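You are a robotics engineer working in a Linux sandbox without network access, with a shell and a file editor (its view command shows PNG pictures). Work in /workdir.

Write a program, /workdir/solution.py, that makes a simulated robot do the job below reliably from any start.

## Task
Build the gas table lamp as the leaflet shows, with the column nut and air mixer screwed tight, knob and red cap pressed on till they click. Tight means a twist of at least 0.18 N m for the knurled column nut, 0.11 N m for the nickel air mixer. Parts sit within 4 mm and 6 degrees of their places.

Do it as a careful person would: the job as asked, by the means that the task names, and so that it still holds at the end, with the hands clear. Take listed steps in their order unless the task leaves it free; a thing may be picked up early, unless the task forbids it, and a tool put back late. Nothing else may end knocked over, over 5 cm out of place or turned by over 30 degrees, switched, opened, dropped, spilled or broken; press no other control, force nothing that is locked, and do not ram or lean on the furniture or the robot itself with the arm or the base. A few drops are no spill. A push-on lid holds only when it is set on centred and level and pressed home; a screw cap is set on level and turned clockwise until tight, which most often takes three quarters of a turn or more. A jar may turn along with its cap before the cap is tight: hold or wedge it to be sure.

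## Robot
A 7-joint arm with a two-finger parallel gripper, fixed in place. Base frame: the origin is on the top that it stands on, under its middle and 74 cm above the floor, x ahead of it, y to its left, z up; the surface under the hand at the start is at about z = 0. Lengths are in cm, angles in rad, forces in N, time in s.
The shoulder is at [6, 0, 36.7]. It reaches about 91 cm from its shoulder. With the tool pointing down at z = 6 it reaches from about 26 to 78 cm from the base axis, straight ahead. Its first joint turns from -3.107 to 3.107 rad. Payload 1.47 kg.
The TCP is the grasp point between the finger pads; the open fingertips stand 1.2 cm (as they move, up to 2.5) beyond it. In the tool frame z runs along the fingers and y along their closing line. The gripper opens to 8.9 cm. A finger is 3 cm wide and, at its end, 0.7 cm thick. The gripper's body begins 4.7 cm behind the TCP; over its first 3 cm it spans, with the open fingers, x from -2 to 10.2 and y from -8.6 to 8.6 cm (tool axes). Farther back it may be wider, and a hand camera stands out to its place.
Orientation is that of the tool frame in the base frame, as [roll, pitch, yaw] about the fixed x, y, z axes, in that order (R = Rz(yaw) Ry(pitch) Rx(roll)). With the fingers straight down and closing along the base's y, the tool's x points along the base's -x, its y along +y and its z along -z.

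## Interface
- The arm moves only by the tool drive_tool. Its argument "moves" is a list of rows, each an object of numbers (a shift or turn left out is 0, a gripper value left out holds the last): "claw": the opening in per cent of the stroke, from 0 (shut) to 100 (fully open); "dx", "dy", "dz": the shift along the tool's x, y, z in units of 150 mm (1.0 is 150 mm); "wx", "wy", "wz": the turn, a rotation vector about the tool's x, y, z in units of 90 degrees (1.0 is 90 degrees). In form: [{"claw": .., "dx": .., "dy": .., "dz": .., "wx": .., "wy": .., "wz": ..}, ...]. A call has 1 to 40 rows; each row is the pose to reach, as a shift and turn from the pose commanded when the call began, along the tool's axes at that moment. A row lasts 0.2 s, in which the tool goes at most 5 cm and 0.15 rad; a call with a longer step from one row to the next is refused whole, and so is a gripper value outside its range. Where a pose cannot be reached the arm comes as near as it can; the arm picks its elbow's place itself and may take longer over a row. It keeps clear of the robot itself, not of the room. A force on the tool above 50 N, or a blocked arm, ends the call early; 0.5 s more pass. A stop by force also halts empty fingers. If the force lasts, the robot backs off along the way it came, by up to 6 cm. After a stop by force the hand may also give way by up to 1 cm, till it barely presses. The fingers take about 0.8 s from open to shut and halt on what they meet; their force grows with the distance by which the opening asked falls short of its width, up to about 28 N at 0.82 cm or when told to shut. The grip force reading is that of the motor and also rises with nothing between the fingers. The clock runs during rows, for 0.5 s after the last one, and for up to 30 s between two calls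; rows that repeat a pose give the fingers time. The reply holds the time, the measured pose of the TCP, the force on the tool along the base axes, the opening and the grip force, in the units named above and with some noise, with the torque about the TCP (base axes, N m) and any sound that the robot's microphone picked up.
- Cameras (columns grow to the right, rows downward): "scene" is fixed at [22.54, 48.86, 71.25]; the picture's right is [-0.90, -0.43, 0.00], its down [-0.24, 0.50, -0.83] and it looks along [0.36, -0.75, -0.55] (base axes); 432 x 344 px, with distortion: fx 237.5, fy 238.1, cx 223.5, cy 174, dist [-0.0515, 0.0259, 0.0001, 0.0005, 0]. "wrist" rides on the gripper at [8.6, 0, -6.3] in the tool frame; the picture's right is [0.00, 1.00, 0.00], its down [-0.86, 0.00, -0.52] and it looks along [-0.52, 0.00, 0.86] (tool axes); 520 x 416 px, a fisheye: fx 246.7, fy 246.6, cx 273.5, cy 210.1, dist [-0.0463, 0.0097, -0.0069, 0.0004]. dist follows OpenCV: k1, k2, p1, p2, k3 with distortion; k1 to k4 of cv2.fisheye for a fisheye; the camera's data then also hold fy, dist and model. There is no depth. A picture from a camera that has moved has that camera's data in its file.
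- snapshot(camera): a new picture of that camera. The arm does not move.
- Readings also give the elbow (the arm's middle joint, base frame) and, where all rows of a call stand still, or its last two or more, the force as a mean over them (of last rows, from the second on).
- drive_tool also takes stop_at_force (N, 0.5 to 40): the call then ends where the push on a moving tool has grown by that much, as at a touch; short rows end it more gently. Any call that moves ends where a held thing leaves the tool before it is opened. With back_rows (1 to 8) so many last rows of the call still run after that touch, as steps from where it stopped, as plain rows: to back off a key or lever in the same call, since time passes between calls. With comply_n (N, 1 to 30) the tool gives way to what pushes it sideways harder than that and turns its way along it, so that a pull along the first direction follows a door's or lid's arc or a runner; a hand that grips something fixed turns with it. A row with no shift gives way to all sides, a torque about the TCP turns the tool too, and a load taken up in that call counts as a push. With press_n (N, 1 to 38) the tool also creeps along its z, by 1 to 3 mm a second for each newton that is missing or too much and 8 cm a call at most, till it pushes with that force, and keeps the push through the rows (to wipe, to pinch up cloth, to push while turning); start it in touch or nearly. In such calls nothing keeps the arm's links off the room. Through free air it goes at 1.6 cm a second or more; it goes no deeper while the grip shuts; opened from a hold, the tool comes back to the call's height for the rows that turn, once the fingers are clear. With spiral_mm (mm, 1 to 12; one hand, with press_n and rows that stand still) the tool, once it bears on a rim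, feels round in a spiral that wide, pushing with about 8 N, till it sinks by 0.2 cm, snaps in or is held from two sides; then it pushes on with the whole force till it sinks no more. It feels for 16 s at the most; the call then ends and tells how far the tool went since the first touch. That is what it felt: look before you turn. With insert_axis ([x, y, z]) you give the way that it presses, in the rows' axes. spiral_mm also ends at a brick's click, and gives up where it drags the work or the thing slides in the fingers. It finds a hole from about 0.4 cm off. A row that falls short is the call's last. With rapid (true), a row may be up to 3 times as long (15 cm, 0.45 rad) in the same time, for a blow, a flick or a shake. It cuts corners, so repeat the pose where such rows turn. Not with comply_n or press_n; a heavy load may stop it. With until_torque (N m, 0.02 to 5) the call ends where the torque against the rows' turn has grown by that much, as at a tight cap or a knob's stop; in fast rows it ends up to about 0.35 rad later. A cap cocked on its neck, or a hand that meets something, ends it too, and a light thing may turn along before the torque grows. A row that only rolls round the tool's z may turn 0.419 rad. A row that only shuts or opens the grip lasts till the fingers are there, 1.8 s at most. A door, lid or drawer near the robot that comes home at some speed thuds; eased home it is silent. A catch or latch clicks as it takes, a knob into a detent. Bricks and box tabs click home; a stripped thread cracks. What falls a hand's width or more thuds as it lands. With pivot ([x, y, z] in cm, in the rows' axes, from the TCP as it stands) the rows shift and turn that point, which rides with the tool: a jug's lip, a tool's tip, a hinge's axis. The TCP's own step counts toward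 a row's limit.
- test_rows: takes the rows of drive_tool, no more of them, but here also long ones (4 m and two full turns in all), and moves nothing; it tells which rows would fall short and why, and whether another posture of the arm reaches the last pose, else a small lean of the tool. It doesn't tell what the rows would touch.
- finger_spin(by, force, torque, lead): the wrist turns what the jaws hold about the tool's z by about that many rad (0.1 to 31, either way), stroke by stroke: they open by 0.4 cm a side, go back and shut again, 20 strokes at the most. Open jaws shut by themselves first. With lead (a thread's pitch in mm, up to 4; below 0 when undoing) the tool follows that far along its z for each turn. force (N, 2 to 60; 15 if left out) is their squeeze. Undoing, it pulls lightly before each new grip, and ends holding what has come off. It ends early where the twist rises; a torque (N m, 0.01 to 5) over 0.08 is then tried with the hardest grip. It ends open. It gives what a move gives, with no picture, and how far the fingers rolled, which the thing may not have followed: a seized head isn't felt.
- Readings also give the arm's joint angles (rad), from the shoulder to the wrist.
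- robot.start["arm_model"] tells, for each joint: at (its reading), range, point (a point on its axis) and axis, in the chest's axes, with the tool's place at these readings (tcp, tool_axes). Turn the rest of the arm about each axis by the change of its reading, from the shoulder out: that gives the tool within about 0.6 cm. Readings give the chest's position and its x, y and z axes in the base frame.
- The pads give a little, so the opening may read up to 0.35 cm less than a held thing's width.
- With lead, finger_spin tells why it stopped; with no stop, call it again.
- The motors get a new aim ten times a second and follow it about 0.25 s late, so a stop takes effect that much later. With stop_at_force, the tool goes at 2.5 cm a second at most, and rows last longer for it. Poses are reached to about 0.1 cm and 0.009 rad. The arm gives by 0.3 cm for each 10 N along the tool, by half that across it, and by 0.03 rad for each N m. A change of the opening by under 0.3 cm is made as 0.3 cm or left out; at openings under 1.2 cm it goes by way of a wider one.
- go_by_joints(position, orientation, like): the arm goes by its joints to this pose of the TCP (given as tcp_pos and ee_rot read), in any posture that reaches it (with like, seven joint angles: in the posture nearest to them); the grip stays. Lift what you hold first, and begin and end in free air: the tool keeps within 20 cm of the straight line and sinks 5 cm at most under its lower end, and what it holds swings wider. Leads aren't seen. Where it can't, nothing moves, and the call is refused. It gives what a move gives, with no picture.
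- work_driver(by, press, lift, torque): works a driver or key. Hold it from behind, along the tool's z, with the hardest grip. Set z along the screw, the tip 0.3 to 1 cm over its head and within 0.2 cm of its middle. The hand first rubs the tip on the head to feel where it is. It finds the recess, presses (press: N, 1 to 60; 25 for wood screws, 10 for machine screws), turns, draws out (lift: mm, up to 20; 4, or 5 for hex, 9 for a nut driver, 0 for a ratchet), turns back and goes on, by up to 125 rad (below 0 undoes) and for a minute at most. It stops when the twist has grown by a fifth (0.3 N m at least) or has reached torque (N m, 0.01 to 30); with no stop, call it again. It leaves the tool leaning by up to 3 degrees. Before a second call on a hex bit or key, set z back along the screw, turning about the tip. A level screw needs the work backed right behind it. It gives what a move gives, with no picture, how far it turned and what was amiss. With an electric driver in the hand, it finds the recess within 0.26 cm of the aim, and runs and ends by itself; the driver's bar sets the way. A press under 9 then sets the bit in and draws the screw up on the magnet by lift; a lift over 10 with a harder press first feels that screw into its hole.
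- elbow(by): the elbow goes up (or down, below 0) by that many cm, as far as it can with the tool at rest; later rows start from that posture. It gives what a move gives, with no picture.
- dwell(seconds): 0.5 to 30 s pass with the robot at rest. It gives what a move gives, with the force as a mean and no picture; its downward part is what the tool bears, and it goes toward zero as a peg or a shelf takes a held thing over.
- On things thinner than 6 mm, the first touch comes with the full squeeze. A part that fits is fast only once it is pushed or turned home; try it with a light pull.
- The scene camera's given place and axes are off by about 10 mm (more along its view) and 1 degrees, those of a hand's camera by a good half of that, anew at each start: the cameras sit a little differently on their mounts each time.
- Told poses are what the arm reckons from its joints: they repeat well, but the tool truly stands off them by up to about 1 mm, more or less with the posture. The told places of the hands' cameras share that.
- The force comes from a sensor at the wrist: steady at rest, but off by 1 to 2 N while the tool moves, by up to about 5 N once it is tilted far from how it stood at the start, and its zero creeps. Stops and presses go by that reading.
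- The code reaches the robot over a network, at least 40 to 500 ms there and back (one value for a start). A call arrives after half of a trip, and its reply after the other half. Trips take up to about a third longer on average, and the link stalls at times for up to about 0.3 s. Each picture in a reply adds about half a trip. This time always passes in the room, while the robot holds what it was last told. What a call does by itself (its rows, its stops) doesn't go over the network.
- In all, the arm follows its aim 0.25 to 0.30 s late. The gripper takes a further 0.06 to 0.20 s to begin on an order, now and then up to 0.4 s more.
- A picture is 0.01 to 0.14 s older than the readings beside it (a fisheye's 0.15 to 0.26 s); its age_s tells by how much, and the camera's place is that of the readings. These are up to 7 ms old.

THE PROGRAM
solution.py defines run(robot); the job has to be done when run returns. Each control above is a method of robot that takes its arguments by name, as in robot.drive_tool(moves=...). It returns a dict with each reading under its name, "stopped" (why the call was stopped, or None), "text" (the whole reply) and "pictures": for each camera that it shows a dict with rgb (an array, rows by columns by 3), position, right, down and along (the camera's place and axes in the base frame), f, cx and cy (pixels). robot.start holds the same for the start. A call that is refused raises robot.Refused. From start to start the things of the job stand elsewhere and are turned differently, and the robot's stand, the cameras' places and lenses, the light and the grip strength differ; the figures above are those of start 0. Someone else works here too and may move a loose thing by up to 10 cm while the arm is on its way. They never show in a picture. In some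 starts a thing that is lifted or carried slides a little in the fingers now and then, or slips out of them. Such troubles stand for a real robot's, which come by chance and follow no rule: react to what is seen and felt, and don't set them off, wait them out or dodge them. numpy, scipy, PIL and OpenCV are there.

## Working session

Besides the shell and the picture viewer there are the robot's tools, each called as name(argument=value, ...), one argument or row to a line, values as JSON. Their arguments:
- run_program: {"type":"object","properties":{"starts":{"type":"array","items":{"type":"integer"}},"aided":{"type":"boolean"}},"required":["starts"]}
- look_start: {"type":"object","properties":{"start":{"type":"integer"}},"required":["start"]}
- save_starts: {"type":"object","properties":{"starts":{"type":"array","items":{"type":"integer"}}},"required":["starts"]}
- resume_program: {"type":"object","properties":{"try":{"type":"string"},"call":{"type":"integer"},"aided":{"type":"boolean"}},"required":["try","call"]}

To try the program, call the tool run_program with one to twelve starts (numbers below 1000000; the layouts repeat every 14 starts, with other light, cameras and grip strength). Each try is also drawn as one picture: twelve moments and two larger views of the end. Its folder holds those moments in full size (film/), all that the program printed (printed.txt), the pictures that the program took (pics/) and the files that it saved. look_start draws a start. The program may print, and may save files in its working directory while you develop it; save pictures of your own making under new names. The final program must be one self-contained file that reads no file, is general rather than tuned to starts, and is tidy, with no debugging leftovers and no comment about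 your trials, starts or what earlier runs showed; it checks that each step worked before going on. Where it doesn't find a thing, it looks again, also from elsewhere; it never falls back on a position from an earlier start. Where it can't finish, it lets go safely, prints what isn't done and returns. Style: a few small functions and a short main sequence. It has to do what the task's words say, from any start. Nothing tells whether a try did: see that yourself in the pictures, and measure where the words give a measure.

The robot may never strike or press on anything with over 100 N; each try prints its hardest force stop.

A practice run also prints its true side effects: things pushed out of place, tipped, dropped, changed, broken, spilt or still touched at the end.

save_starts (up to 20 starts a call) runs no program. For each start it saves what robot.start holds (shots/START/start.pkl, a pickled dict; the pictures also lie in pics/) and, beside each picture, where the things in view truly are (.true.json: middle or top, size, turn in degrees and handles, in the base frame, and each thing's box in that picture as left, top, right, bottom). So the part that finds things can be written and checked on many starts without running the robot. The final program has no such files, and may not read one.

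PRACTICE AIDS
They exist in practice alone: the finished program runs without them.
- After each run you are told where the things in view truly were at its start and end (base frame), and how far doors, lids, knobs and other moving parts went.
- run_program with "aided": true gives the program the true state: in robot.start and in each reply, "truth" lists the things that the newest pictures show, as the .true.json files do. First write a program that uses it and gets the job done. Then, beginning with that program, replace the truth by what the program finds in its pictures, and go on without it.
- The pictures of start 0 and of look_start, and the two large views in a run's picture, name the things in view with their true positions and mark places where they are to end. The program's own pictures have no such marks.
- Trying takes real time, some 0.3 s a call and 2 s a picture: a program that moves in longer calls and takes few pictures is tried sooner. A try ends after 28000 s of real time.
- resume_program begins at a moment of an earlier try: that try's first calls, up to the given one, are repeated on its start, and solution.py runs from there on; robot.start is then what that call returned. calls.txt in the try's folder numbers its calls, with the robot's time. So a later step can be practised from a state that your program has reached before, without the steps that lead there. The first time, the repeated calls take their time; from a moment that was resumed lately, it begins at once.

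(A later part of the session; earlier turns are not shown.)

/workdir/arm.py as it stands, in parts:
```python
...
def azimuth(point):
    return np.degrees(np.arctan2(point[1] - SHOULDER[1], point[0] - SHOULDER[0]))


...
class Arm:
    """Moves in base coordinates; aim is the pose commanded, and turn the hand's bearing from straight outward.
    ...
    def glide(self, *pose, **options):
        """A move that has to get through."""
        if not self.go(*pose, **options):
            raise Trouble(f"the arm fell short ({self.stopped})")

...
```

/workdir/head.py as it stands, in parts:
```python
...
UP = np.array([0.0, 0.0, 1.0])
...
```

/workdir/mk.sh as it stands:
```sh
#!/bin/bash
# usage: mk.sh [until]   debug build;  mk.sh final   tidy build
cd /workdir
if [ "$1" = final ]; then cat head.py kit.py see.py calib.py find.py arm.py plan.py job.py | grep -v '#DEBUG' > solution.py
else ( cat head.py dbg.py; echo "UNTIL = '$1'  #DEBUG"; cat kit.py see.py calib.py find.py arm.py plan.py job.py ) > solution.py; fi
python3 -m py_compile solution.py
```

run_program(
  starts=[80,81,82,83,84,85,86,87,88,89,90,93],
)

```text
start 80: the program ran to its end; ended at 1114 s after 532 calls; force stops 0; side effects: none; picture: runs/038_start80/film.png
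truly, at the start (base frame, cm): table lamp foot middle [30.3, -39.2, 5.1], turned -88.0 degrees; brass foot cover middle [20.3, -22.1, 1.6], turned -91.0 degrees; bronze spindle middle [20.6, -54.0, 1.9], turned -92.0 degrees; blue china ball middle [34.5, -61.6, 2.4], turned -92.0 degrees; copper collar middle [20.4, -60.6, 1.4], turned -92.0 degrees; air shutter ring middle [27.4, -60.8, 1.7], turned -92.0 degrees; pierced gallery middle [30.3, -22.4, 1.8], turned -91.0 degrees; bronze burner head middle [27.2, -67.4, 1.9], turned -92.0 degrees; white lamp mantle middle [34.0, -74.2, 3.4], turned -92.0 degrees; shade carrier middle [23.0, -7.9, 1.5], turned -91.0 degrees; glass chimney middle [42.1, -63.2, 5.9], turned -92.0 degrees; green glass shade middle [38.2, -8.2, 4.3], turned -91.0 degrees; nickel shade crown middle [40.3, -22.6, 1.5], turned -91.0 degrees; copper smoke cowl middle [38.1, -54.5, 2.5], turned -92.0 degrees; knurled column nut middle [20.2, -67.2, 2.2], turned -92.0 degrees; nickel air mixer middle [27.6, -54.2, 2.3], turned -92.0 degrees
truly, at the end (base frame, cm): table lamp foot middle [30.3, -39.2, 5.1], turned -88.0 degrees; brass foot cover middle [30.3, -37.8, 2.3], turned -93.0 degrees; blue china ball middle [30.3, -37.8, 6.5], turned 26.0 degrees; white lamp mantle middle [30.3, -37.9, 19.1], turned -149.0 degrees; shade carrier middle [30.3, -37.9, 15.6], turned -113.0 degrees; glass chimney middle [30.3, -37.9, 20.1], turned -89.0 degrees; green glass shade middle [30.4, -37.9, 18.7], turned -134.0 degrees; nickel shade crown middle [30.4, -37.9, 21.8], turned -96.0 degrees; copper smoke cowl middle [30.4, -37.9, 25.9], turned -90.0 degrees; black gas knob middle [30.5, -44.0, 3.2], turned -73.0 degrees; gas table lamp leaflet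 middle [57.1, -37.9, 13.3], turned -90.0 degrees
knob: it slipped out of the fingers

start 81: the program ran to its end; ended at 1126 s after 544 calls; force stops 1, the hardest at 50 N; side effects: none; picture: runs/038_start81/film.png
truly, at the start (base frame, cm): table lamp foot middle [30.6, -38.4, 5.1], turned -87.0 degrees; brass foot cover middle [21.1, -21.5, 1.6], turned -90.0 degrees; bronze spindle middle [20.9, -54.5, 1.9], turned -92.0 degrees; blue china ball middle [34.8, -62.1, 2.4], turned -92.0 degrees; copper collar middle [20.7, -61.1, 1.4], turned -92.0 degrees; air shutter ring middle [27.7, -61.3, 1.7], turned -92.0 degrees; blued mixing tube middle [41.3, -74.9, 3.3], turned -92.0 degrees; pierced gallery middle [31.1, -21.4, 1.8], turned -90.0 degrees; bronze burner head middle [27.5, -67.9, 1.9], turned -92.0 degrees; white lamp mantle middle [34.3, -74.7, 3.4], turned -92.0 degrees; shade carrier middle [23.5, -7.2, 1.5], turned -90.0 degrees; glass chimney middle [42.3, -63.8, 5.9], turned -92.0 degrees; green glass shade middle [38.7, -7.1, 4.3], turned -90.0 degrees; nickel shade crown middle [41.1, -21.4, 1.5], turned -90.0 degrees; copper smoke cowl middle [38.4, -55.0, 2.5], turned -92.0 degrees; knurled column nut middle [20.5, -67.7, 2.2], turned -92.0 degrees
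truly, at the end (base frame, cm): table lamp foot middle [30.6, -38.4, 5.1], turned -87.0 degrees; brass foot cover middle [30.5, -37.0, 2.3], turned -82.0 degrees; blue china ball middle [30.5, -37.0, 6.5], turned 26.0 degrees; shade carrier middle [30.6, -36.9, 15.6], turned -114.0 degrees; glass chimney middle [30.7, -36.9, 20.1], turned -87.0 degrees; green glass shade middle [30.7, -36.9, 18.7], turned -134.0 degrees; nickel shade crown middle [30.7, -36.9, 21.8], turned -95.0 degrees; copper smoke cowl middle [30.7, -37.0, 25.9], turned -88.0 degrees; black gas knob middle [30.8, -43.2, 3.2], turned -73.0 degrees; gas table lamp leaflet middle [57.3, -38.1, 13.3], turned -91.0 degrees

start 82: the program ran to its end; ended at 1186 s after 490 calls; force stops 0; side effects: none; picture: runs/038_start82/film.png
truly, at the start (base frame, cm): table lamp foot middle [32.4, -39.2, 5.1], turned -93.0 degrees; brass foot cover middle [20.7, -23.8, 1.6], turned -91.0 degrees; bronze spindle middle [21.3, -54.0, 1.9], turned -90.0 degrees; blue china ball middle [35.4, -61.2, 2.4], turned -90.0 degrees; copper collar middle [21.3, -60.6, 1.4], turned -90.0 degrees; air shutter ring middle [28.3, -60.6, 1.7], turned -90.0 degrees; blued mixing tube middle [42.3, -73.8, 3.3], turned -90.0 degrees; pierced gallery middle [30.7, -23.9, 1.8], turned -91.0 degrees; bronze burner head middle [28.3, -67.2, 1.9], turned -90.0 degrees; white lamp mantle middle [35.3, -73.8, 3.4], turned -90.0 degrees; shade carrier middle [23.3, -9.5, 1.5], turned -91.0 degrees; glass chimney middle [43.0, -62.6, 5.9], turned -90.0 degrees; green glass shade middle [38.5, -9.7, 4.3], turned -91.0 degrees; nickel shade crown middle [40.7, -24.1, 1.5], turned -91.0 degrees; copper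 smoke cowl middle [38.8, -54.0, 2.5], turned -90.0 degrees; knurled column nut middle [21.3, -67.2, 2.2], turned -90.0 degrees
truly, at the end (base frame, cm): table lamp foot middle [32.4, -39.1, 5.1], turned -93.0 degrees; brass foot cover middle [32.5, -37.7, 2.3], turned -89.0 degrees; blue china ball middle [32.5, -37.8, 6.5], turned 29.0 degrees; white lamp mantle middle [32.5, -37.8, 19.1], turned -145.0 degrees; shade carrier middle [32.6, -37.7, 15.6], turned -127.0 degrees; glass chimney middle [32.6, -37.7, 20.1], turned -86.0 degrees; green glass shade middle [32.6, -37.8, 18.7], turned -129.0 degrees; nickel shade crown middle [32.6, -37.8, 21.8], turned -101.0 degrees; copper smoke cowl middle [32.6, -37.8, 25.9], turned -87.0 degrees; black gas knob middle [32.2, -43.9, 3.2], turned -61.0 degrees; gas table lamp leaflet middle [57.1, -40.3, 13.3], turned -90.0 degrees

start 83: the program ran to its end; ended at 1144 s after 524 calls; force stops 0; side effects: none; picture: runs/038_start83/film.png
truly, at the start (base frame, cm): table lamp foot middle [29.7, -38.8, 5.1], turned -89.0 degrees; brass foot cover middle [20.8, -22.8, 1.6], turned -85.0 degrees; bronze spindle middle [21.3, -54.0, 1.9], turned -90.0 degrees; blue china ball middle [35.4, -61.2, 2.4], turned -90.0 degrees; copper collar middle [21.3, -60.6, 1.4], turned -90.0 degrees; air shutter ring middle [28.3, -60.6, 1.7], turned -90.0 degrees; blued mixing tube middle [42.3, -73.8, 3.3], turned -90.0 degrees; pierced gallery middle [30.8, -22.0, 1.8], turned -85.0 degrees; bronze burner head middle [28.3, -67.2, 1.9], turned -90.0 degrees; white lamp mantle middle [35.3, -73.8, 3.4], turned -90.0 degrees; shade carrier middle [22.0, -8.4, 1.5], turned -85.0 degrees; glass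 chimney middle [43.0, -62.6, 5.9], turned -90.0 degrees; green glass shade middle [37.2, -7.1, 4.3], turned -85.0 degrees; nickel shade crown middle [40.8, -21.1, 1.5], turned -85.0 degrees; copper smoke cowl middle [38.8, -54.0, 2.5], turned -90.0 degrees; knurled column nut middle [21.3, -67.2, 2.2], turned -90.0 degrees
truly, at the end (base frame, cm): table lamp foot middle [29.7, -38.8, 5.1], turned -89.0 degrees; brass foot cover middle [29.7, -37.4, 2.3], turned -87.0 degrees; blue china ball middle [29.8, -37.4, 6.5], turned 27.0 degrees; white lamp mantle middle [29.8, -37.4, 19.1], turned -149.0 degrees; shade carrier middle [29.9, -37.4, 15.6], turned -115.0 degrees; glass chimney middle [29.9, -37.4, 20.1], turned -88.0 degrees; green glass shade middle [30.0, -37.4, 18.7], turned -130.0 degrees; nickel shade crown middle [30.0, -37.4, 21.8], turned -101.0 degrees; copper smoke cowl middle [29.8, -37.4, 25.9], turned -89.0 degrees; black gas knob middle [29.8, -43.6, 3.2], turned -64.0 degrees; gas table lamp leaflet middle [58.5, -38.2, 13.3], turned -90.0 degrees

start 84: the program ran to its end; ended at 1208 s after 528 calls; force stops 0; side effects: none; picture: runs/038_start84/film.png
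truly, at the start (base frame, cm): table lamp foot middle [33.2, -40.5, 5.1], turned -91.0 degrees; brass foot cover middle [19.0, -22.6, 1.6], turned -97.0 degrees; bronze spindle middle [19.2, -53.7, 1.9], turned -90.0 degrees; blue china ball middle [33.3, -61.0, 2.4], turned -90.0 degrees; copper collar middle [19.2, -60.3, 1.4], turned -90.0 degrees; air shutter ring middle [26.2, -60.3, 1.7], turned -90.0 degrees; blued mixing tube middle [40.1, -73.6, 3.3], turned -90.0 degrees; pierced gallery middle [28.9, -23.8, 1.8], turned -97.0 degrees; bronze burner head middle [26.1, -66.9, 1.9], turned -90.0 degrees; white lamp mantle middle [33.1, -73.6, 3.4], turned -90.0 degrees; shade carrier middle [23.1, -8.6, 1.5], turned -97.0 degrees; glass chimney middle [40.9, -62.4, 5.9], turned -90.0 degrees; green glass shade middle [38.2, -10.5, 4.3], turned -97.0 degrees; nickel shade crown middle [38.9, -24.9, 1.5], turned -97.0 degrees; copper smoke cowl middle [36.7, -53.8, 2.5], turned -90.0 degrees; knurled column nut middle [19.1, -66.9, 2.2], turned -90.0 degrees
truly, at the end (base frame, cm): table lamp foot middle [33.2, -40.5, 5.1], turned -91.0 degrees; brass foot cover middle [33.3, -39.1, 2.3], turned -90.0 degrees; white lamp mantle middle [33.3, -39.0, 19.1], turned -116.0 degrees; shade carrier middle [33.3, -39.1, 15.6], turned -125.0 degrees; glass chimney middle [33.3, -39.1, 20.1], turned -85.0 degrees; green glass shade middle [33.3, -39.0, 18.7], turned -134.0 degrees; nickel shade crown middle [33.3, -39.0, 21.8], turned -95.0 degrees; copper smoke cowl middle [33.4, -39.1, 25.9], turned -85.0 degrees; black gas knob middle [33.1, -45.3, 3.2], turned -70.0 degrees; gas table lamp leaflet middle [57.0, -39.0, 13.3], turned -90.0 degrees

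start 85: the program ran to its end; ended at 1141 s after 585 calls; force stops 0; side effects: none; picture: runs/038_start85/film.png
truly, at the start (base frame, cm): table lamp foot middle [33.4, -39.5, 5.1], turned -97.0 degrees; brass foot cover middle [20.6, -21.7, 1.6], turned -90.0 degrees; bronze spindle middle [20.8, -54.7, 1.9], turned -89.0 degrees; blue china ball middle [35.1, -61.5, 2.4], turned -89.0 degrees; copper collar middle [21.0, -61.3, 1.4], turned -89.0 degrees; air shutter ring middle [28.0, -61.1, 1.7], turned -89.0 degrees; blued mixing tube middle [42.3, -74.0, 3.3], turned -89.0 degrees; pierced gallery middle [30.6, -21.8, 1.8], turned -90.0 degrees; bronze burner head middle [28.1, -67.7, 1.9], turned -89.0 degrees; white lamp mantle middle [35.3, -74.1, 3.4], turned -89.0 degrees; shade carrier middle [23.1, -7.4, 1.5], turned -90.0 degrees; glass chimney middle [42.7, -62.8, 5.9], turned -89.0 degrees; green glass shade middle [38.3, -7.5, 4.3], turned -90.0 degrees; nickel shade crown middle [40.6, -21.8, 1.5], turned -90.0 degrees; copper smoke cowl middle [38.3, -54.3, 2.5], turned -89.0 degrees; knurled column nut middle [21.1, -67.9, 2.2], turned -89.0 degrees
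truly, at the end (base frame, cm): table lamp foot middle [33.4, -39.5, 5.1], turned -97.0 degrees; brass foot cover middle [33.6, -38.1, 2.3], turned -87.0 degrees; bronze spindle middle [33.6, -38.1, 4.0], turned -68.0 degrees; blue china ball middle [33.6, -38.1, 6.5], turned 31.0 degrees; air shutter ring middle [28.0, -61.1, 1.7], turned -89.0 degrees; blued mixing tube middle [42.3, -74.0, 3.3], turned -89.0 degrees; pierced gallery middle [30.6, -21.8, 1.8], turned -90.0 degrees; bronze burner head middle [28.1, -67.7, 1.9], turned -89.0 degrees; white lamp mantle middle [35.3, -74.1, 3.4], turned -89.0 degrees; shade carrier middle [23.1, -7.4, 1.5], turned -90.0 degrees; glass chimney middle [42.7, -62.8, 5.9], turned -89.0 degrees; green glass shade middle [38.3, -7.5, 4.3], turned -90.0 degrees; nickel shade crown middle [40.6, -21.8, 1.5], turned -90.0 degrees; copper smoke cowl middle [38.3, -54.3, 2.5], turned -89.0 degrees; knurled column nut middle [21.1, -67.9, 2.2], turned -89.0 degrees; nickel air mixer middle [27.8, -54.5, 2.3], turned -89.0 degrees
collar: it slipped out of the fingers
collar: it is not to be found
collar: it is not to be found
collar: it is not to be found
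collar: it is not to be found
collar: it is not to be found
Stopped: the collar could not be fitted. Not done: collar, column nut, air mixer, shutter ring, mixing tube, gallery, burner head, mantle, shade carrier, chimney, shade, shade crown, smoke cowl.

start 86: the program ran to its end; ended at 1067 s after 483 calls; force stops 0; side effects: none; picture: runs/038_start86/film.png
truly, at the start (base frame, cm): table lamp foot middle [34.1, -39.3, 5.1], turned -97.0 degrees; brass foot cover middle [21.4, -22.3, 1.6], turned -89.0 degrees; bronze spindle middle [20.6, -54.7, 1.9], turned -92.0 degrees; blue china ball middle [34.5, -62.4, 2.4], turned -92.0 degrees; copper collar middle [20.4, -61.3, 1.4], turned -92.0 degrees; air shutter ring middle [27.4, -61.5, 1.7], turned -92.0 degrees; blued mixing tube middle [40.9, -75.2, 3.3], turned -92.0 degrees; pierced gallery middle [31.4, -22.1, 1.8], turned -89.0 degrees; bronze burner head middle [27.2, -68.1, 1.9], turned -92.0 degrees; white lamp mantle middle [33.9, -74.9, 3.4], turned -92.0 degrees; shade carrier middle [23.5, -7.9, 1.5], turned -89.0 degrees; glass chimney middle [42.0, -64.0, 5.9], turned -92.0 degrees; green glass shade middle [38.7, -7.7, 4.3], turned -89.0 degrees; nickel shade crown middle [41.4, -21.9, 1.5], turned -89.0 degrees; copper smoke cowl middle [38.1, -55.3, 2.5], turned -92.0 degrees; knurled column nut middle [20.2, -67.9, 2.2], turned -92.0 degrees
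truly, at the end (base frame, cm): table lamp foot middle [34.1, -39.3, 5.1], turned -97.0 degrees; brass foot cover middle [34.3, -37.9, 2.3], turned -87.0 degrees; blue china ball middle [34.3, -37.9, 6.5], turned 30.0 degrees; white lamp mantle middle [34.4, -37.9, 19.1], turned -165.0 degrees; shade carrier middle [34.3, -37.9, 15.6], turned -108.0 degrees; glass chimney middle [34.3, -37.8, 20.1], turned -85.0 degrees; green glass shade middle [34.3, -37.8, 18.7], turned -129.0 degrees; nickel shade crown middle [34.3, -37.8, 21.8], turned -101.0 degrees; copper smoke cowl middle [34.4, -37.8, 25.9], turned -86.0 degrees; black gas knob middle [33.6, -44.1, 3.2], turned -81.0 degrees; gas table lamp leaflet middle [57.7, -40.4, 13.3], turned -92.0 degrees

start 87: the program ran to its end; ended at 1081 s after 548 calls; force stops 0; side effects: none; picture: runs/038_start87/film.png
truly, at the start (base frame, cm): table lamp foot middle [34.4, -38.5, 5.1], turned -82.0 degrees; brass foot cover middle [19.8, -21.5, 1.6], turned -93.0 degrees; bronze spindle middle [20.5, -53.1, 1.9], turned -93.0 degrees; blue china ball middle [34.1, -61.1, 2.4], turned -93.0 degrees; copper collar middle [20.1, -59.7, 1.4], turned -93.0 degrees; air shutter ring middle [27.1, -60.1, 1.7], turned -93.0 degrees; blued mixing tube middle [40.4, -74.0, 3.3], turned -93.0 degrees; pierced gallery middle [29.8, -22.1, 1.8], turned -93.0 degrees; bronze burner head middle [26.7, -66.7, 1.9], turned -93.0 degrees; white lamp mantle middle [33.4, -73.7, 3.4], turned -93.0 degrees; shade carrier middle [23.0, -7.4, 1.5], turned -93.0 degrees; glass chimney middle [41.7, -62.9, 5.9], turned -93.0 degrees; green glass shade middle [38.2, -8.3, 4.3], turned -93.0 degrees; nickel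 shade crown middle [39.8, -22.7, 1.5], turned -93.0 degrees; copper smoke cowl middle [37.9, -54.1, 2.5], turned -93.0 degrees; knurled column nut middle [19.7, -66.3, 2.2], turned -93.0 degrees
truly, at the end (base frame, cm): table lamp foot middle [34.4, -38.5, 5.1], turned -82.0 degrees; brass foot cover middle [34.2, -37.1, 2.3], turned -86.0 degrees; blue china ball middle [34.3, -37.1, 6.5], turned 29.0 degrees; pierced gallery middle [34.2, -37.1, 15.5], turned -103.0 degrees; bronze burner head middle [34.2, -37.1, 17.2], turned -73.0 degrees; white lamp mantle middle [36.9, -72.2, 2.2], turned -74.0 degrees; shade carrier middle [23.0, -7.4, 1.5], turned -93.0 degrees; glass chimney middle [41.7, -62.9, 5.9], turned -93.0 degrees; green glass shade middle [38.2, -8.3, 4.3], turned -93.0 degrees; nickel shade crown middle [39.8, -22.7, 1.5], turned -93.0 degrees; copper smoke cowl middle [37.9, -54.1, 2.5], turned -93.0 degrees; black gas knob middle [35.1, -43.3, 3.2], turned -100.0 degrees; lamp burner parts board middle [30.4, -63.7, 1.0], turned -93.0 degrees; gasolier stand middle [27.8, -89.0, 6.7], turned -90.0 degrees
mantle: the arm fell short (stopped in row 17: the force on the tool changed by as much as was asked; the commanded pose now lies on the row's line, as far along as the tool got)
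mantle: the arm fell short (stopped in row 16: the force on the tool changed by as much as was asked; the commanded pose now lies on the row's line, as far along as the tool got)
mantle: the arm fell short (stopped in row 16: the force on the tool changed by as much as was asked; the commanded pose now lies on the row's line, as far along as the tool got)
mantle: the arm fell short (stopped in row 16: the force on the tool changed by as much as was asked; the commanded pose now lies on the row's line, as far along as the tool got)
mantle: the arm fell short (stopped in row 15: the force on the tool changed by as much as was asked; the commanded pose now lies on the row's line, as far along as the tool got)
mantle: the arm fell short (stopped in row 15: the force on the tool changed by as much as was asked; the commanded pose now lies on the row's line, as far along as the tool got)
Stopped: the mantle could not be fitted. Not done: mantle, shade carrier, chimney, shade, shade crown, smoke cowl.

start 88: the program ran to its end; ended at 1145 s after 513 calls; force stops 0; side effects: none; picture: runs/038_start88/film.png
truly, at the start (base frame, cm): table lamp foot middle [33.7, -33.4, 5.1], turned -85.0 degrees; brass foot cover middle [20.4, -18.6, 1.6], turned -90.0 degrees; bronze spindle middle [20.1, -47.9, 1.9], turned -88.0 degrees; blue china ball middle [34.4, -54.8, 2.4], turned -88.0 degrees; copper collar middle [20.3, -54.5, 1.4], turned -88.0 degrees; air shutter ring middle [27.3, -54.4, 1.7], turned -88.0 degrees; blued mixing tube middle [41.6, -67.2, 3.3], turned -88.0 degrees; pierced gallery middle [30.4, -18.5, 1.8], turned -90.0 degrees; bronze burner head middle [27.4, -60.9, 1.9], turned -88.0 degrees; white lamp mantle middle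 [34.6, -67.4, 3.4], turned -88.0 degrees; shade carrier middle [22.7, -4.3, 1.5], turned -90.0 degrees; glass chimney middle [42.0, -56.0, 5.9], turned -88.0 degrees; green glass shade middle [37.9, -4.2, 4.3], turned -90.0 degrees; nickel shade crown middle [40.4, -18.5, 1.5], turned -90.0 degrees; copper smoke cowl middle [37.6, -47.5, 2.5], turned -88.0 degrees; knurled column nut middle [20.4, -61.1, 2.2], turned -88.0 degrees
truly, at the end (base frame, cm): table lamp foot middle [33.7, -33.4, 5.1], turned -85.0 degrees; white lamp mantle middle [33.7, -32.1, 19.1], turned -81.0 degrees; shade carrier middle [33.7, -32.0, 15.6], turned -85.0 degrees; glass chimney middle [33.7, -32.0, 20.1], turned -80.0 degrees; green glass shade middle [33.7, -31.9, 18.7], turned -131.0 degrees; nickel shade crown middle [33.7, -31.9, 21.8], turned -71.0 degrees; copper smoke cowl middle [33.7, -32.1, 25.9], turned -81.0 degrees; black gas knob middle [34.2, -38.2, 3.2], turned -93.0 degrees; gas table lamp leaflet middle [57.7, -34.0, 13.3], turned -91.0 degrees
foot cover: it slipped out of the fingers

start 89: the program ran to its end; ended at 1042 s after 387 calls; force stops 5, the hardest at 141 N; side effects: none; picture: runs/038_start89/film.png
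truly, at the start (base frame, cm): table lamp foot middle [31.1, -38.9, 5.1], turned -85.0 degrees; brass foot cover middle [21.3, -22.3, 1.6], turned -88.0 degrees; bronze spindle middle [21.3, -54.0, 1.9], turned -90.0 degrees; blue china ball middle [35.4, -61.2, 2.4], turned -90.0 degrees; copper collar middle [21.3, -60.6, 1.4], turned -90.0 degrees; air shutter ring middle [28.3, -60.6, 1.7], turned -90.0 degrees; blued mixing tube middle [42.3, -73.8, 3.3], turned -90.0 degrees; pierced gallery middle [31.3, -21.9, 1.8], turned -88.0 degrees; bronze burner head middle [28.3, -67.2, 1.9], turned -90.0 degrees; white lamp mantle middle [35.3, -73.8, 3.4], turned -90.0 degrees; shade carrier middle [23.2, -7.9, 1.5], turned -88.0 degrees; glass chimney middle [43.0, -62.6, 5.9], turned -90.0 degrees; green glass shade middle [38.4, -7.4, 4.3], turned -88.0 degrees; nickel shade crown middle [41.3, -21.6, 1.5], turned -88.0 degrees; copper smoke cowl middle [38.8, -54.0, 2.5], turned -90.0 degrees; nickel air mixer middle [28.3, -54.0, 2.3], turned -90.0 degrees
truly, at the end (base frame, cm): table lamp foot middle [31.1, -38.8, 5.1], turned -85.0 degrees; brass foot cover middle [31.0, -37.4, 2.3], turned -91.0 degrees; blue china ball middle [31.0, -37.5, 6.5], turned 28.0 degrees; copper collar middle [31.0, -37.4, 8.5], turned -101.0 degrees; air shutter ring middle [31.0, -37.4, 11.8], turned -76.0 degrees; blued mixing tube middle [21.5, -39.8, 1.2], turned -59.0 degrees; pierced gallery middle [31.3, -21.9, 1.8], turned -88.0 degrees; bronze burner head middle [28.4, -67.2, 1.9], turned -90.0 degrees; shade carrier middle [23.2, -7.9, 1.5], turned -88.0 degrees; glass chimney middle [43.0, -62.5, 5.9], turned -90.0 degrees; green glass shade middle [38.4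, -7.4, 4.3], turned -88.0 degrees; nickel shade crown middle [41.3, -21.6, 1.5], turned -88.0 degrees; copper smoke cowl middle [38.8, -53.9, 2.5], turned -90.0 degrees; nickel air mixer middle [31.0, -37.5, 12.0], turned -80.0 degrees; black gas knob middle [31.6, -43.6, 3.2], turned -62.0 degrees; red test point cap middle [30.5, -32.3, 3.0], turned -80.0 degrees
mixing tube: it does not sit on its seat
mixing tube: the arm fell short (stopped in row 3: the force on the tool passed its limit at 134 N (the readings are from after the stop); the commanded pose is now the measured one)
mixing tube: the arm fell short (stopped in row 3: the force on the tool passed its limit at 68 N (the readings are from after the stop); the commanded pose is now the measured one)
mixing tube: the arm fell short (stopped in row 3: the force on the tool passed its limit at 72 N (the readings are from after the stop); the commanded pose is now the measured one)
mixing tube: the arm fell short (stopped in row 3: the force on the tool passed its limit at 113 N (the readings are from after the stop); the commanded pose is now the measured one)
mixing tube: the arm fell short (stopped in row 3: the force on the tool passed its limit at 141 N (the readings are from after the stop); the commanded pose is now the measured one)
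Stopped: the mixing tube could not be fitted. Not done: mixing tube, gallery, burner head, mantle, shade carrier, chimney, shade, shade crown, smoke cowl.

start 90: the program ran to its end; ended at 1121 s after 498 calls; force stops 0; side effects: none; picture: runs/038_start90/film.png
truly, at the start (base frame, cm): table lamp foot middle [32.8, -38.2, 5.1], turned -92.0 degrees; brass foot cover middle [21.4, -21.4, 1.6], turned -89.0 degrees; bronze spindle middle [19.9, -53.4, 1.9], turned -87.0 degrees; blue china ball middle [34.4, -59.8, 2.4], turned -87.0 degrees; copper collar middle [20.3, -60.0, 1.4], turned -87.0 degrees; air shutter ring middle [27.3, -59.6, 1.7], turned -87.0 degrees; blued mixing tube middle [42.1, -72.0, 3.3], turned -87.0 degrees; pierced gallery middle [31.4, -21.2, 1.8], turned -89.0 degrees; bronze burner head middle [27.7, -66.2, 1.9], turned -87.0 degrees; white lamp mantle middle [35.1, -72.4, 3.4], turned -87.0 degrees; shade carrier middle [23.6, -7.1, 1.5], turned -89.0 degrees; glass chimney middle [42.1, -60.7, 5.9], turned -87.0 degrees; green glass shade middle [38.8, -6.8, 4.3], turned -89.0 degrees; nickel shade crown middle [41.4, -21.1, 1.5], turned -89.0 degrees; copper smoke cowl middle [37.4, -52.4, 2.5], turned -87.0 degrees; knurled column nut middle [20.7, -66.6, 2.2], turned -87.0 degrees
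truly, at the end (base frame, cm): table lamp foot middle [32.8, -38.2, 5.1], turned -92.0 degrees; brass foot cover middle [32.8, -36.8, 2.3], turned -87.0 degrees; white lamp mantle middle [32.8, -36.9, 19.1], turned -113.0 degrees; shade carrier middle [32.9, -36.8, 15.6], turned -102.0 degrees; glass chimney middle [32.9, -36.8, 20.1], turned -82.0 degrees; green glass shade middle [33.0, -36.9, 18.7], turned -131.0 degrees; nickel shade crown middle [33.0, -36.8, 21.8], turned -92.0 degrees; copper smoke cowl middle [33.0, -36.8, 25.9], turned -81.0 degrees; black gas knob middle [32.6, -43.0, 3.2], turned -67.0 degrees; gas table lamp leaflet middle [57.9, -40.8, 13.3], turned -90.0 degrees

start 93: the program ran to its end; ended at 1113 s after 498 calls; force stops 0; side effects: none; picture: runs/038_start93/film.png
truly, at the start (base frame, cm): table lamp foot middle [25.8, -40.0, 5.1], turned -93.0 degrees; brass foot cover middle [16.8, -22.8, 1.6], turned -90.0 degrees; bronze spindle middle [16.3, -54.0, 1.9], turned -90.0 degrees; blue china ball middle [30.4, -61.2, 2.4], turned -90.0 degrees; copper collar middle [16.3, -60.6, 1.4], turned -90.0 degrees; air shutter ring middle [23.3, -60.6, 1.7], turned -90.0 degrees; blued mixing tube middle [37.3, -73.8, 3.3], turned -90.0 degrees; pierced gallery middle [26.8, -22.8, 1.8], turned -90.0 degrees; bronze burner head middle [23.3, -67.2, 1.9], turned -90.0 degrees; white lamp mantle middle [30.3, -73.8, 3.4], turned -90.0 degrees; shade carrier middle [19.2, -8.5, 1.5], turned -90.0 degrees; glass chimney middle [38.0, -62.6, 5.9], turned -90.0 degrees; green glass shade middle [34.4, -8.5, 4.3], turned -90.0 degrees; nickel shade crown middle [36.8, -22.8, 1.5], turned -90.0 degrees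; copper smoke cowl middle [33.8, -54.0, 2.5], turned -90.0 degrees; knurled column nut middle [16.3, -67.2, 2.2], turned -90.0 degrees
truly, at the end (base frame, cm): table lamp foot middle [25.7, -40.0, 5.1], turned -94.0 degrees; brass foot cover middle [25.8, -38.5, 2.3], turned -86.0 degrees; blue china ball middle [25.9, -38.6, 6.5], turned 25.0 degrees; white lamp mantle middle [25.9, -38.6, 19.1], turned -73.0 degrees; shade carrier middle [25.9, -38.7, 15.6], turned -131.0 degrees; glass chimney middle [25.9, -38.7, 20.1], turned -89.0 degrees; green glass shade middle [26.0, -38.7, 18.7], turned -136.0 degrees; nickel shade crown middle [26.0, -38.7, 21.8], turned -106.0 degrees; copper smoke cowl middle [25.9, -38.7, 25.9], turned -94.0 degrees; black gas knob middle [25.4, -44.7, 3.2], turned -74.0 degrees; gas table lamp leaflet middle [52.6, -40.5, 13.3], turned -89.0 degrees
```

```bash
cd /workdir; cat pl.py mont.py; python3 pl.py 038_start89 290 387; sed -n 300,387p runs/038_start89/calls.txt | sed 's/ s drive_tool//' | tr '\n' ';'
```

```text
import json,glob,sys
d='/workdir/runs/'+sys.argv[1]
P=sorted(glob.glob(d+'/pics/*wrist.json'))[1:]
S=[l.split() for l in open(d+'/calls.txt') if 'snapshot' in l]
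for i,(f,s) in enumerate(zip(P,S)):
    if int(sys.argv[2])<=int(s[0])<=int(sys.argv[3]):
        j=json.load(open(f)); print(f.split('/')[-1][:3]+'/c'+s[0], [round(x) for x in j['position']], end='; ')
print([l.split()[0] for l in open(d+'/calls.txt') if 'go_by' in l])
import cv2,numpy as np,sys
ims=[]
for k in sys.argv[2:]:
    im=cv2.imread(f'/workdir/runs/{sys.argv[1]}/pics/{k}_wrist.png'); im=np.uint8(255*(im/255)**.8); cv2.putText(im,str(k),(3,14),0,.5,(0,255,255),1); ims.append(im)
ims+= [ims[0]*0]*(-len(ims)%3)
cv2.imwrite('/tmp/a.png',np.vstack([np.hstack(ims[i:i+3]) for i in range(0,len(ims),3)]))
333/c290 [36, -45, 24]; 336/c293 [41, -71, 26]; 339/c296 [44, -75, 21]; 346/c303 [31, -37, 31]; 348/c305 [33, -37, 31]; 356/c312 [39, -35, 29]; 358/c314 [19, -43, 29]; 360/c316 [39, -49, 29]; 362/c318 [41, -28, 29]; 366/c322 [18, -43, 29]; 368/c324 [38, -49, 29]; 370/c326 [41, -28, 29]; 373/c328 [31, -38, 25]; 380/c335 [18, -43, 28]; 382/c337 [38, -49, 28]; 384/c339 [41, -28, 28]; 386/c341 [31, -38, 25]; 393/c348 [18, -43, 28]; 395/c350 [38, -49, 28]; 398/c352 [41, -28, 28]; 400/c354 [31, -38, 25]; 407/c361 [18, -43, 28]; 409/c363 [38, -49, 28]; 411/c365 [41, -28, 28]; 415/c369 [31, -38, 25]; 423/c376 [19, -43, 28]; 425/c378 [38, -49, 28]; 427/c380 [41, -28, 28]; 429/c382 [31, -38, 25]; ['20', '227', '261', '367']
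300 838.8;301 840.5;302 843.9;303 844.3 s snapshot;304 846.2;305 846.6 s snapshot;306 848.3;307 854.6;308 855.7;309 857.0;310 858.9;311 861.6;312 862.1 s snapshot;313 868.7;314 869.1 s snapshot;315 873.8;316 874.2 s snapshot;317 878.9;318 879.3 s snapshot;319 882.3;320 884.2;321 891.3;322 891.7 s snapshot;323 896.4;324 896.8 s snapshot;325 901.5;326 901.9 s snapshot;327 908.8;328 909.2 s snapshot;329 911.1;330 912.4;331 913.5;332 915.5;333 916.8;334 921.2;335 921.6 s snapshot;336 926.3;337 926.7 s snapshot;338 931.4;339 931.8 s snapshot;340 938.8;341 939.2 s snapshot;342 941.2;343 942.6;344 943.7;345 945.6;346 946.9;347 951.2;348 951.7 s snapshot;349 956.3;350 956.8 s snapshot;351 961.4;352 961.8 s snapshot;353 968.7;354 969.1 s snapshot;355 971.5;356 972.8;357 974.0;358 975.9;359 977.2;360 981.1;361 981.5 s snapshot;362 986.2;363 986.6 s snapshot;364 991.2;365 991.6 s snapshot;366 995.8;367 999.0 s go_by_joints;368 1003.5;369 1003.9 s snapshot;370 1005.9;371 1007.3;372 1008.4;373 1010.3;374 1011.6;375 1015.6;376 1016.0 s snapshot;377 1020.6;378 1021.0 s snapshot;379 1025.7;380 1026.1 s snapshot;381 1033.5;382 1033.9 s snapshot;383 1035.8;384 1037.2;385 1039.1;386 1040.4;387 1042.1;
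```

View /workdir/runs/038_start89/film.png

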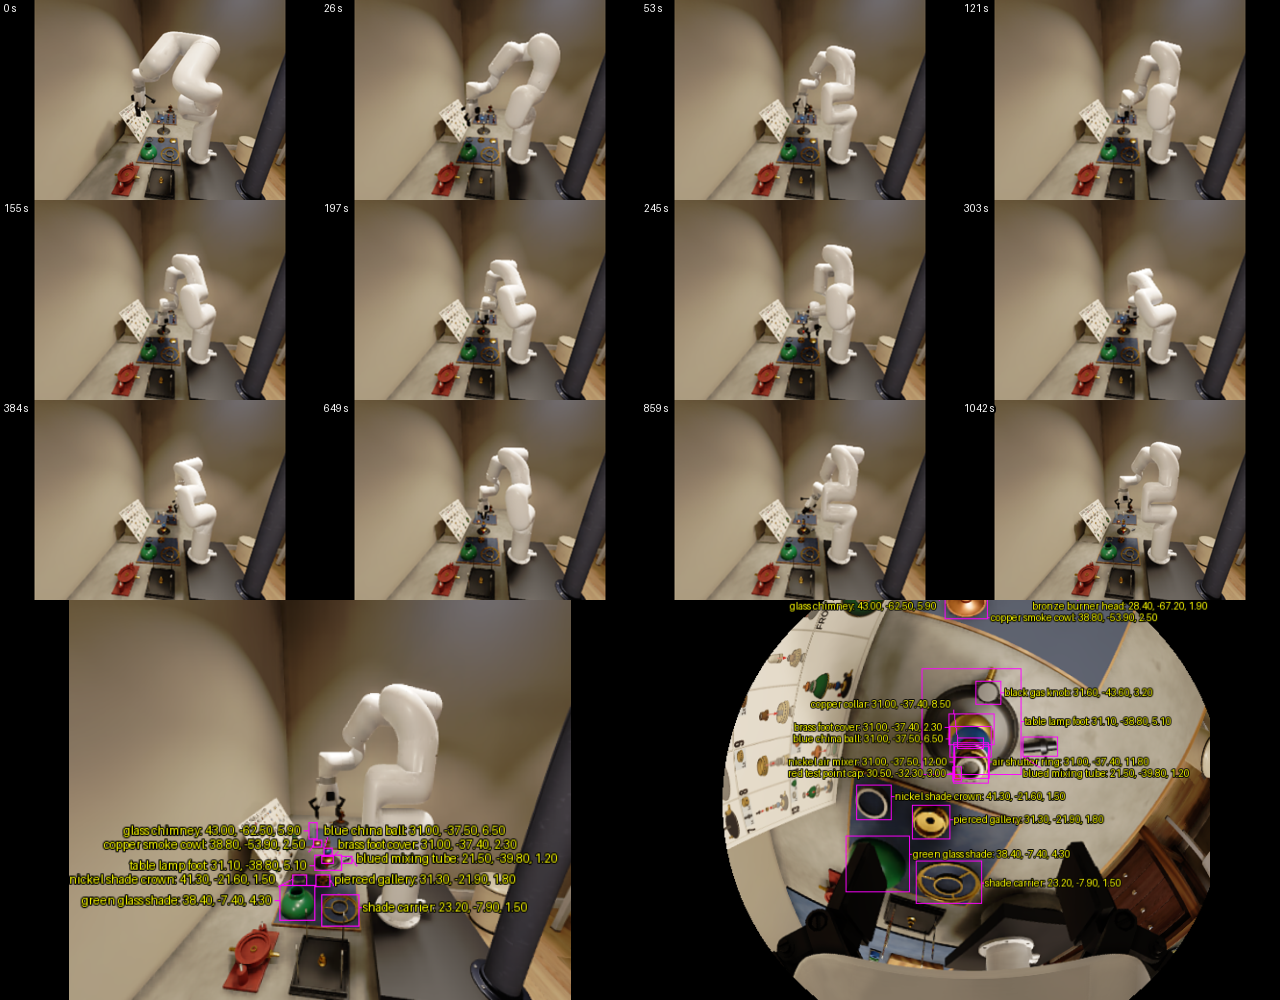

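```bash
cd /workdir && python3 mont.py 038_start89 336 339 346 348 356 358; cat > solution.py <<'EOF'
def run(robot):
    r=robot.start
    print(r['tcp_pos'],r['ee_rot'],r['wrist_force'],r['finger_gap'],r.get('stopped'))
    r=robot.snapshot(camera='wrist')
    for t in r.get('truth') or []:
        if any(k in t['name'] for k in ('tube','mixer')): print({k:v for k,v in t.items() if k in('name','centre','tilt','foot_top_z','yaw')})
EOF
```

```text
(no output)
```

View /tmp/a.png

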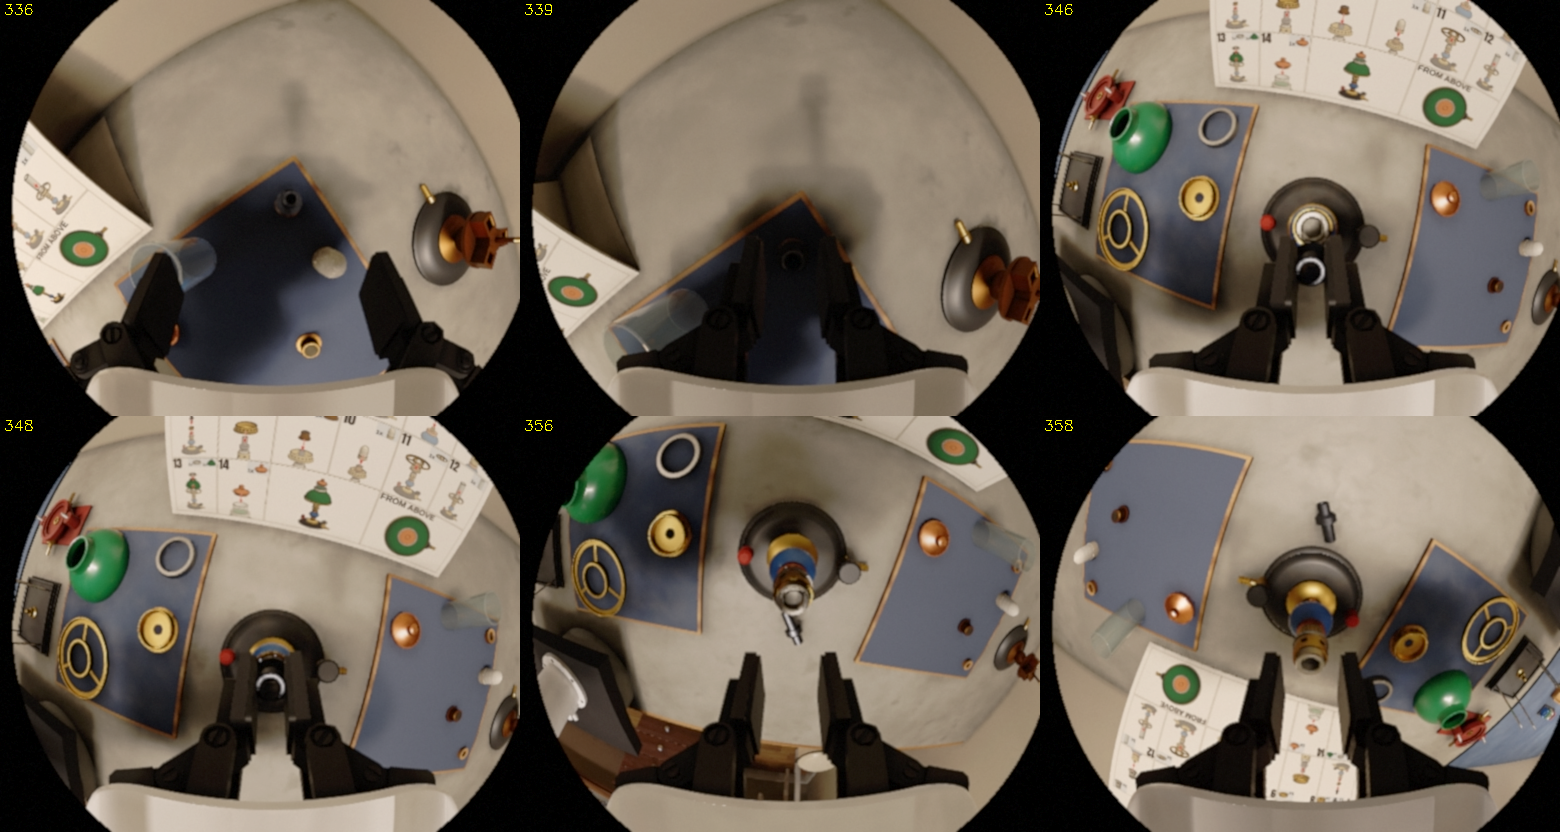

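resume_program(
  try="038_start89",
  call=308,
  aided=true,
)

```text
start 89: the program ran to its end; ended at 856 s after 1 calls; force stops 0; side effects: tl tube is still touched; picture: runs/039_start89/film.png
truly, at the start (base frame, cm): table lamp foot middle [31.1, -38.9, 5.1], turned -85.0 degrees; brass foot cover middle [21.3, -22.3, 1.6], turned -88.0 degrees; bronze spindle middle [21.3, -54.0, 1.9], turned -90.0 degrees; blue china ball middle [35.4, -61.2, 2.4], turned -90.0 degrees; copper collar middle [21.3, -60.6, 1.4], turned -90.0 degrees; air shutter ring middle [28.3, -60.6, 1.7], turned -90.0 degrees; blued mixing tube middle [42.3, -73.8, 3.3], turned -90.0 degrees; pierced gallery middle [31.3, -21.9, 1.8], turned -88.0 degrees; bronze burner head middle [28.3, -67.2, 1.9], turned -90.0 degrees; white lamp mantle middle [35.3, -73.8, 3.4], turned -90.0 degrees; shade carrier middle [23.2, -7.9, 1.5], turned -88.0 degrees; glass chimney middle [43.0, -62.6, 5.9], turned -90.0 degrees; green glass shade middle [38.4, -7.4, 4.3], turned -88.0 degrees; nickel shade crown middle [41.3, -21.6, 1.5], turned -88.0 degrees; copper smoke cowl middle [38.8, -54.0, 2.5], turned -90.0 degrees; nickel air mixer middle [28.3, -54.0, 2.3], turned -90.0 degrees
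truly, at the end (base frame, cm): table lamp foot middle [31.1, -38.8, 5.1], turned -85.0 degrees; brass foot cover middle [31.0, -37.4, 2.3], turned -91.0 degrees; blue china ball middle [31.0, -37.5, 6.5], turned 28.0 degrees; air shutter ring middle [31.1, -37.4, 11.8], turned -77.0 degrees; blued mixing tube middle [31.3, -37.2, 15.8], turned -43.0 degrees; pierced gallery middle [31.3, -21.9, 1.8], turned -88.0 degrees; bronze burner head middle [28.4, -67.2, 1.9], turned -90.0 degrees; white lamp mantle middle [35.4, -73.7, 3.4], turned -90.0 degrees; shade carrier middle [23.2, -7.9, 1.5], turned -88.0 degrees; glass chimney middle [43.0, -62.5, 5.9], turned -90.0 degrees; green glass shade middle [38.4, -7.4, 4.3], turned -88.0 degrees; nickel shade crown middle [41.3, -21.6, 1.5], turned -88.0 degrees; copper smoke cowl middle [38.8, -53.9, 2.5], turned -90.0 degrees; nickel air mixer middle [31.0, -37.4, 12.0], turned -79.0 degrees; black gas knob middle [31.6, -43.6, 3.2], turned -62.0 degrees; red test point cap middle [30.5, -32.3, 3.0], turned -80.0 degrees
[30.15, -37.49, 18.82] [-3.138, -0.63, 0.238] [-0.9, 0.0, -0.6] 1.36 None
{'name': 'blued mixing tube', 'centre': [31.3, -37.2, 15.8], 'yaw': -43.0, 'tilt': 0, 'foot_top_z': [13.4, 18.2]}
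{'name': 'nickel air mixer', 'centre': [31.0, -37.5, 12.0], 'yaw': -79.0, 'tilt': 0, 'foot_top_z': [10.6, 13.4]}
```

```bash
cd /workdir && python3 pl.py 038_start85 165 235; echo; python3 pl.py 038_start87 335 420
```

```text
195/c166 [34, -38, 22]; 198/c168 [39, -45, 21]; 204/c174 [39, -45, 21]; 208/c177 [21, -61, 22]; 211/c180 [27, -67, 13]; 223/c191 [21, -44, 28]; 227/c195 [41, -49, 28]; 229/c197 [43, -28, 28]; 232/c199 [30, -32, 25]; 234/c201 [36, -26, 25]; 236/c203 [22, -36, 25]; 239/c206 [16, -37, 28]; 241/c208 [37, -42, 28]; 243/c210 [38, -21, 28]; 246/c212 [30, -32, 25]; 248/c214 [36, -26, 25]; 252/c218 [21, -36, 25]; 255/c221 [16, -37, 28]; 257/c223 [37, -42, 28]; 260/c225 [38, -21, 28]; 262/c227 [30, -32, 25]; 264/c229 [36, -26, 25]; 266/c231 [22, -36, 25]; 269/c234 [16, -37, 28]; ['20', '193', '216', '244', '276', '295', '323', '355', '374', '402', '434', '453', '481', '513', '532', '560']

377/c335 [27, -41, 24]; 380/c338 [28, -60, 22]; 383/c341 [30, -68, 14]; 390/c348 [35, -37, 25]; 392/c350 [39, -44, 24]; 398/c356 [40, -44, 24]; 401/c359 [40, -73, 26]; 405/c362 [43, -76, 21]; 413/c370 [34, -37, 31]; 415/c372 [37, -36, 31]; 421/c378 [37, -36, 29]; 428/c385 [42, -35, 29]; 431/c388 [32, -23, 22]; 435/c391 [36, -28, 14]; 442/c398 [35, -37, 29]; 444/c400 [40, -44, 28]; 450/c406 [39, -44, 28]; 453/c409 [27, -67, 22]; 456/c412 [29, -75, 14]; 464/c419 [34, -37, 29]; ['18', '78', '294', '328']
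```

```bash
cd /workdir && python3 pl.py 038_start87 420 470; sed -n 180,192p runs/038_start85/calls.txt | tr '\n' ';'; python3 mont.py 038_start85 211 223 227 229 232 239
```

```text
466/c421 [39, -44, 29]; 472/c427 [39, -44, 29]; 476/c431 [36, -73, 25]; 480/c435 [42, -66, 25]; 484/c439 [29, -75, 25]; 487/c442 [40, -76, 20]; 491/c446 [36, -73, 25]; 495/c450 [42, -66, 25]; 499/c454 [29, -75, 25]; 503/c457 [40, -76, 20]; 510/c464 [36, -72, 25]; 513/c467 [39, -77, 19]; ['18', '78', '294', '328']
180 343.6 s snapshot;181 346.2 s drive_tool;182 347.9 s drive_tool;183 349.3 s drive_tool;184 351.4 s drive_tool;185 352.8 s drive_tool;186 355.3 s drive_tool;187 356.8 s drive_tool;188 358.3 s drive_tool;189 359.6 s drive_tool;190 363.8 s drive_tool;191 363.9 s snapshot;192 365.3 s drive_tool;
```

View /tmp/a.png

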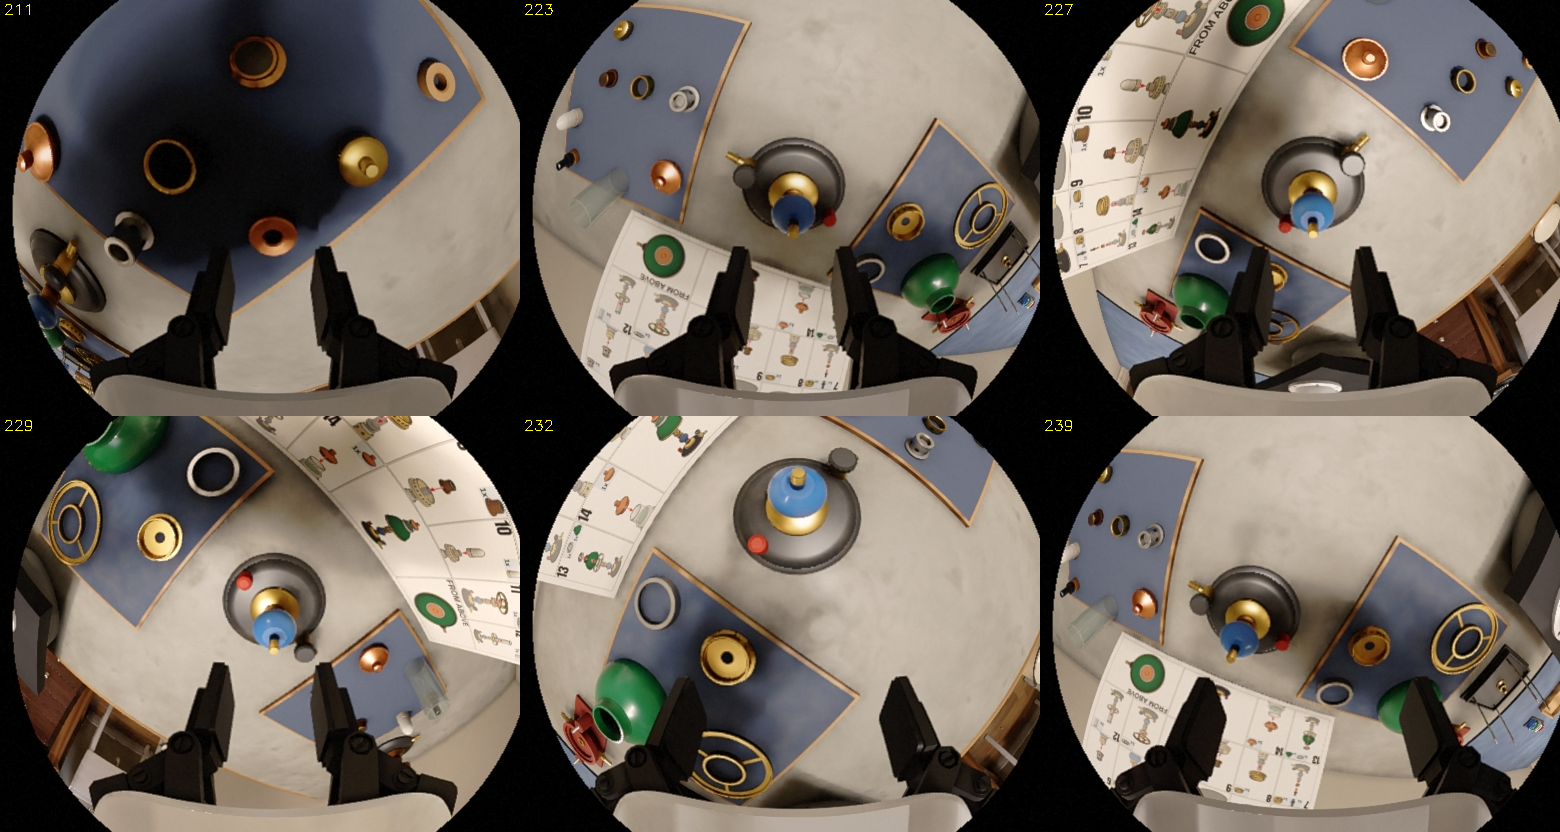

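```bash
cd /workdir && ./mk.sh final && cat >> solution.py <<'EOF'
def run(robot):
    r=robot.start
    print(r['tcp_pos'],r['ee_rot'],r['wrist_force'],r['finger_gap'],r.get('stopped'),[l for l in r['text'].split('\n') if 'heard' in l])
    arm=Arm(robot)
    arm.glide(arm.aim+15*UP)
    for p in ([22,-50,34],[15,-40,34]):
      for b in (0,-120):
        arm.glide(np.array(p,float),azimuth(p)+b,0,rest=2)
        r=robot.snapshot(camera='wrist')
        for t in r.get('truth') or []:
            if any(k in t['name'] for k in ('collar',)): print({k:v for k,v in t.items() if k in('name','centre','tilt','foot_top_z','yaw')})
EOF
python3 mont.py 038_start87 401 453 472 476 480 487
```

```text
(no output)
```

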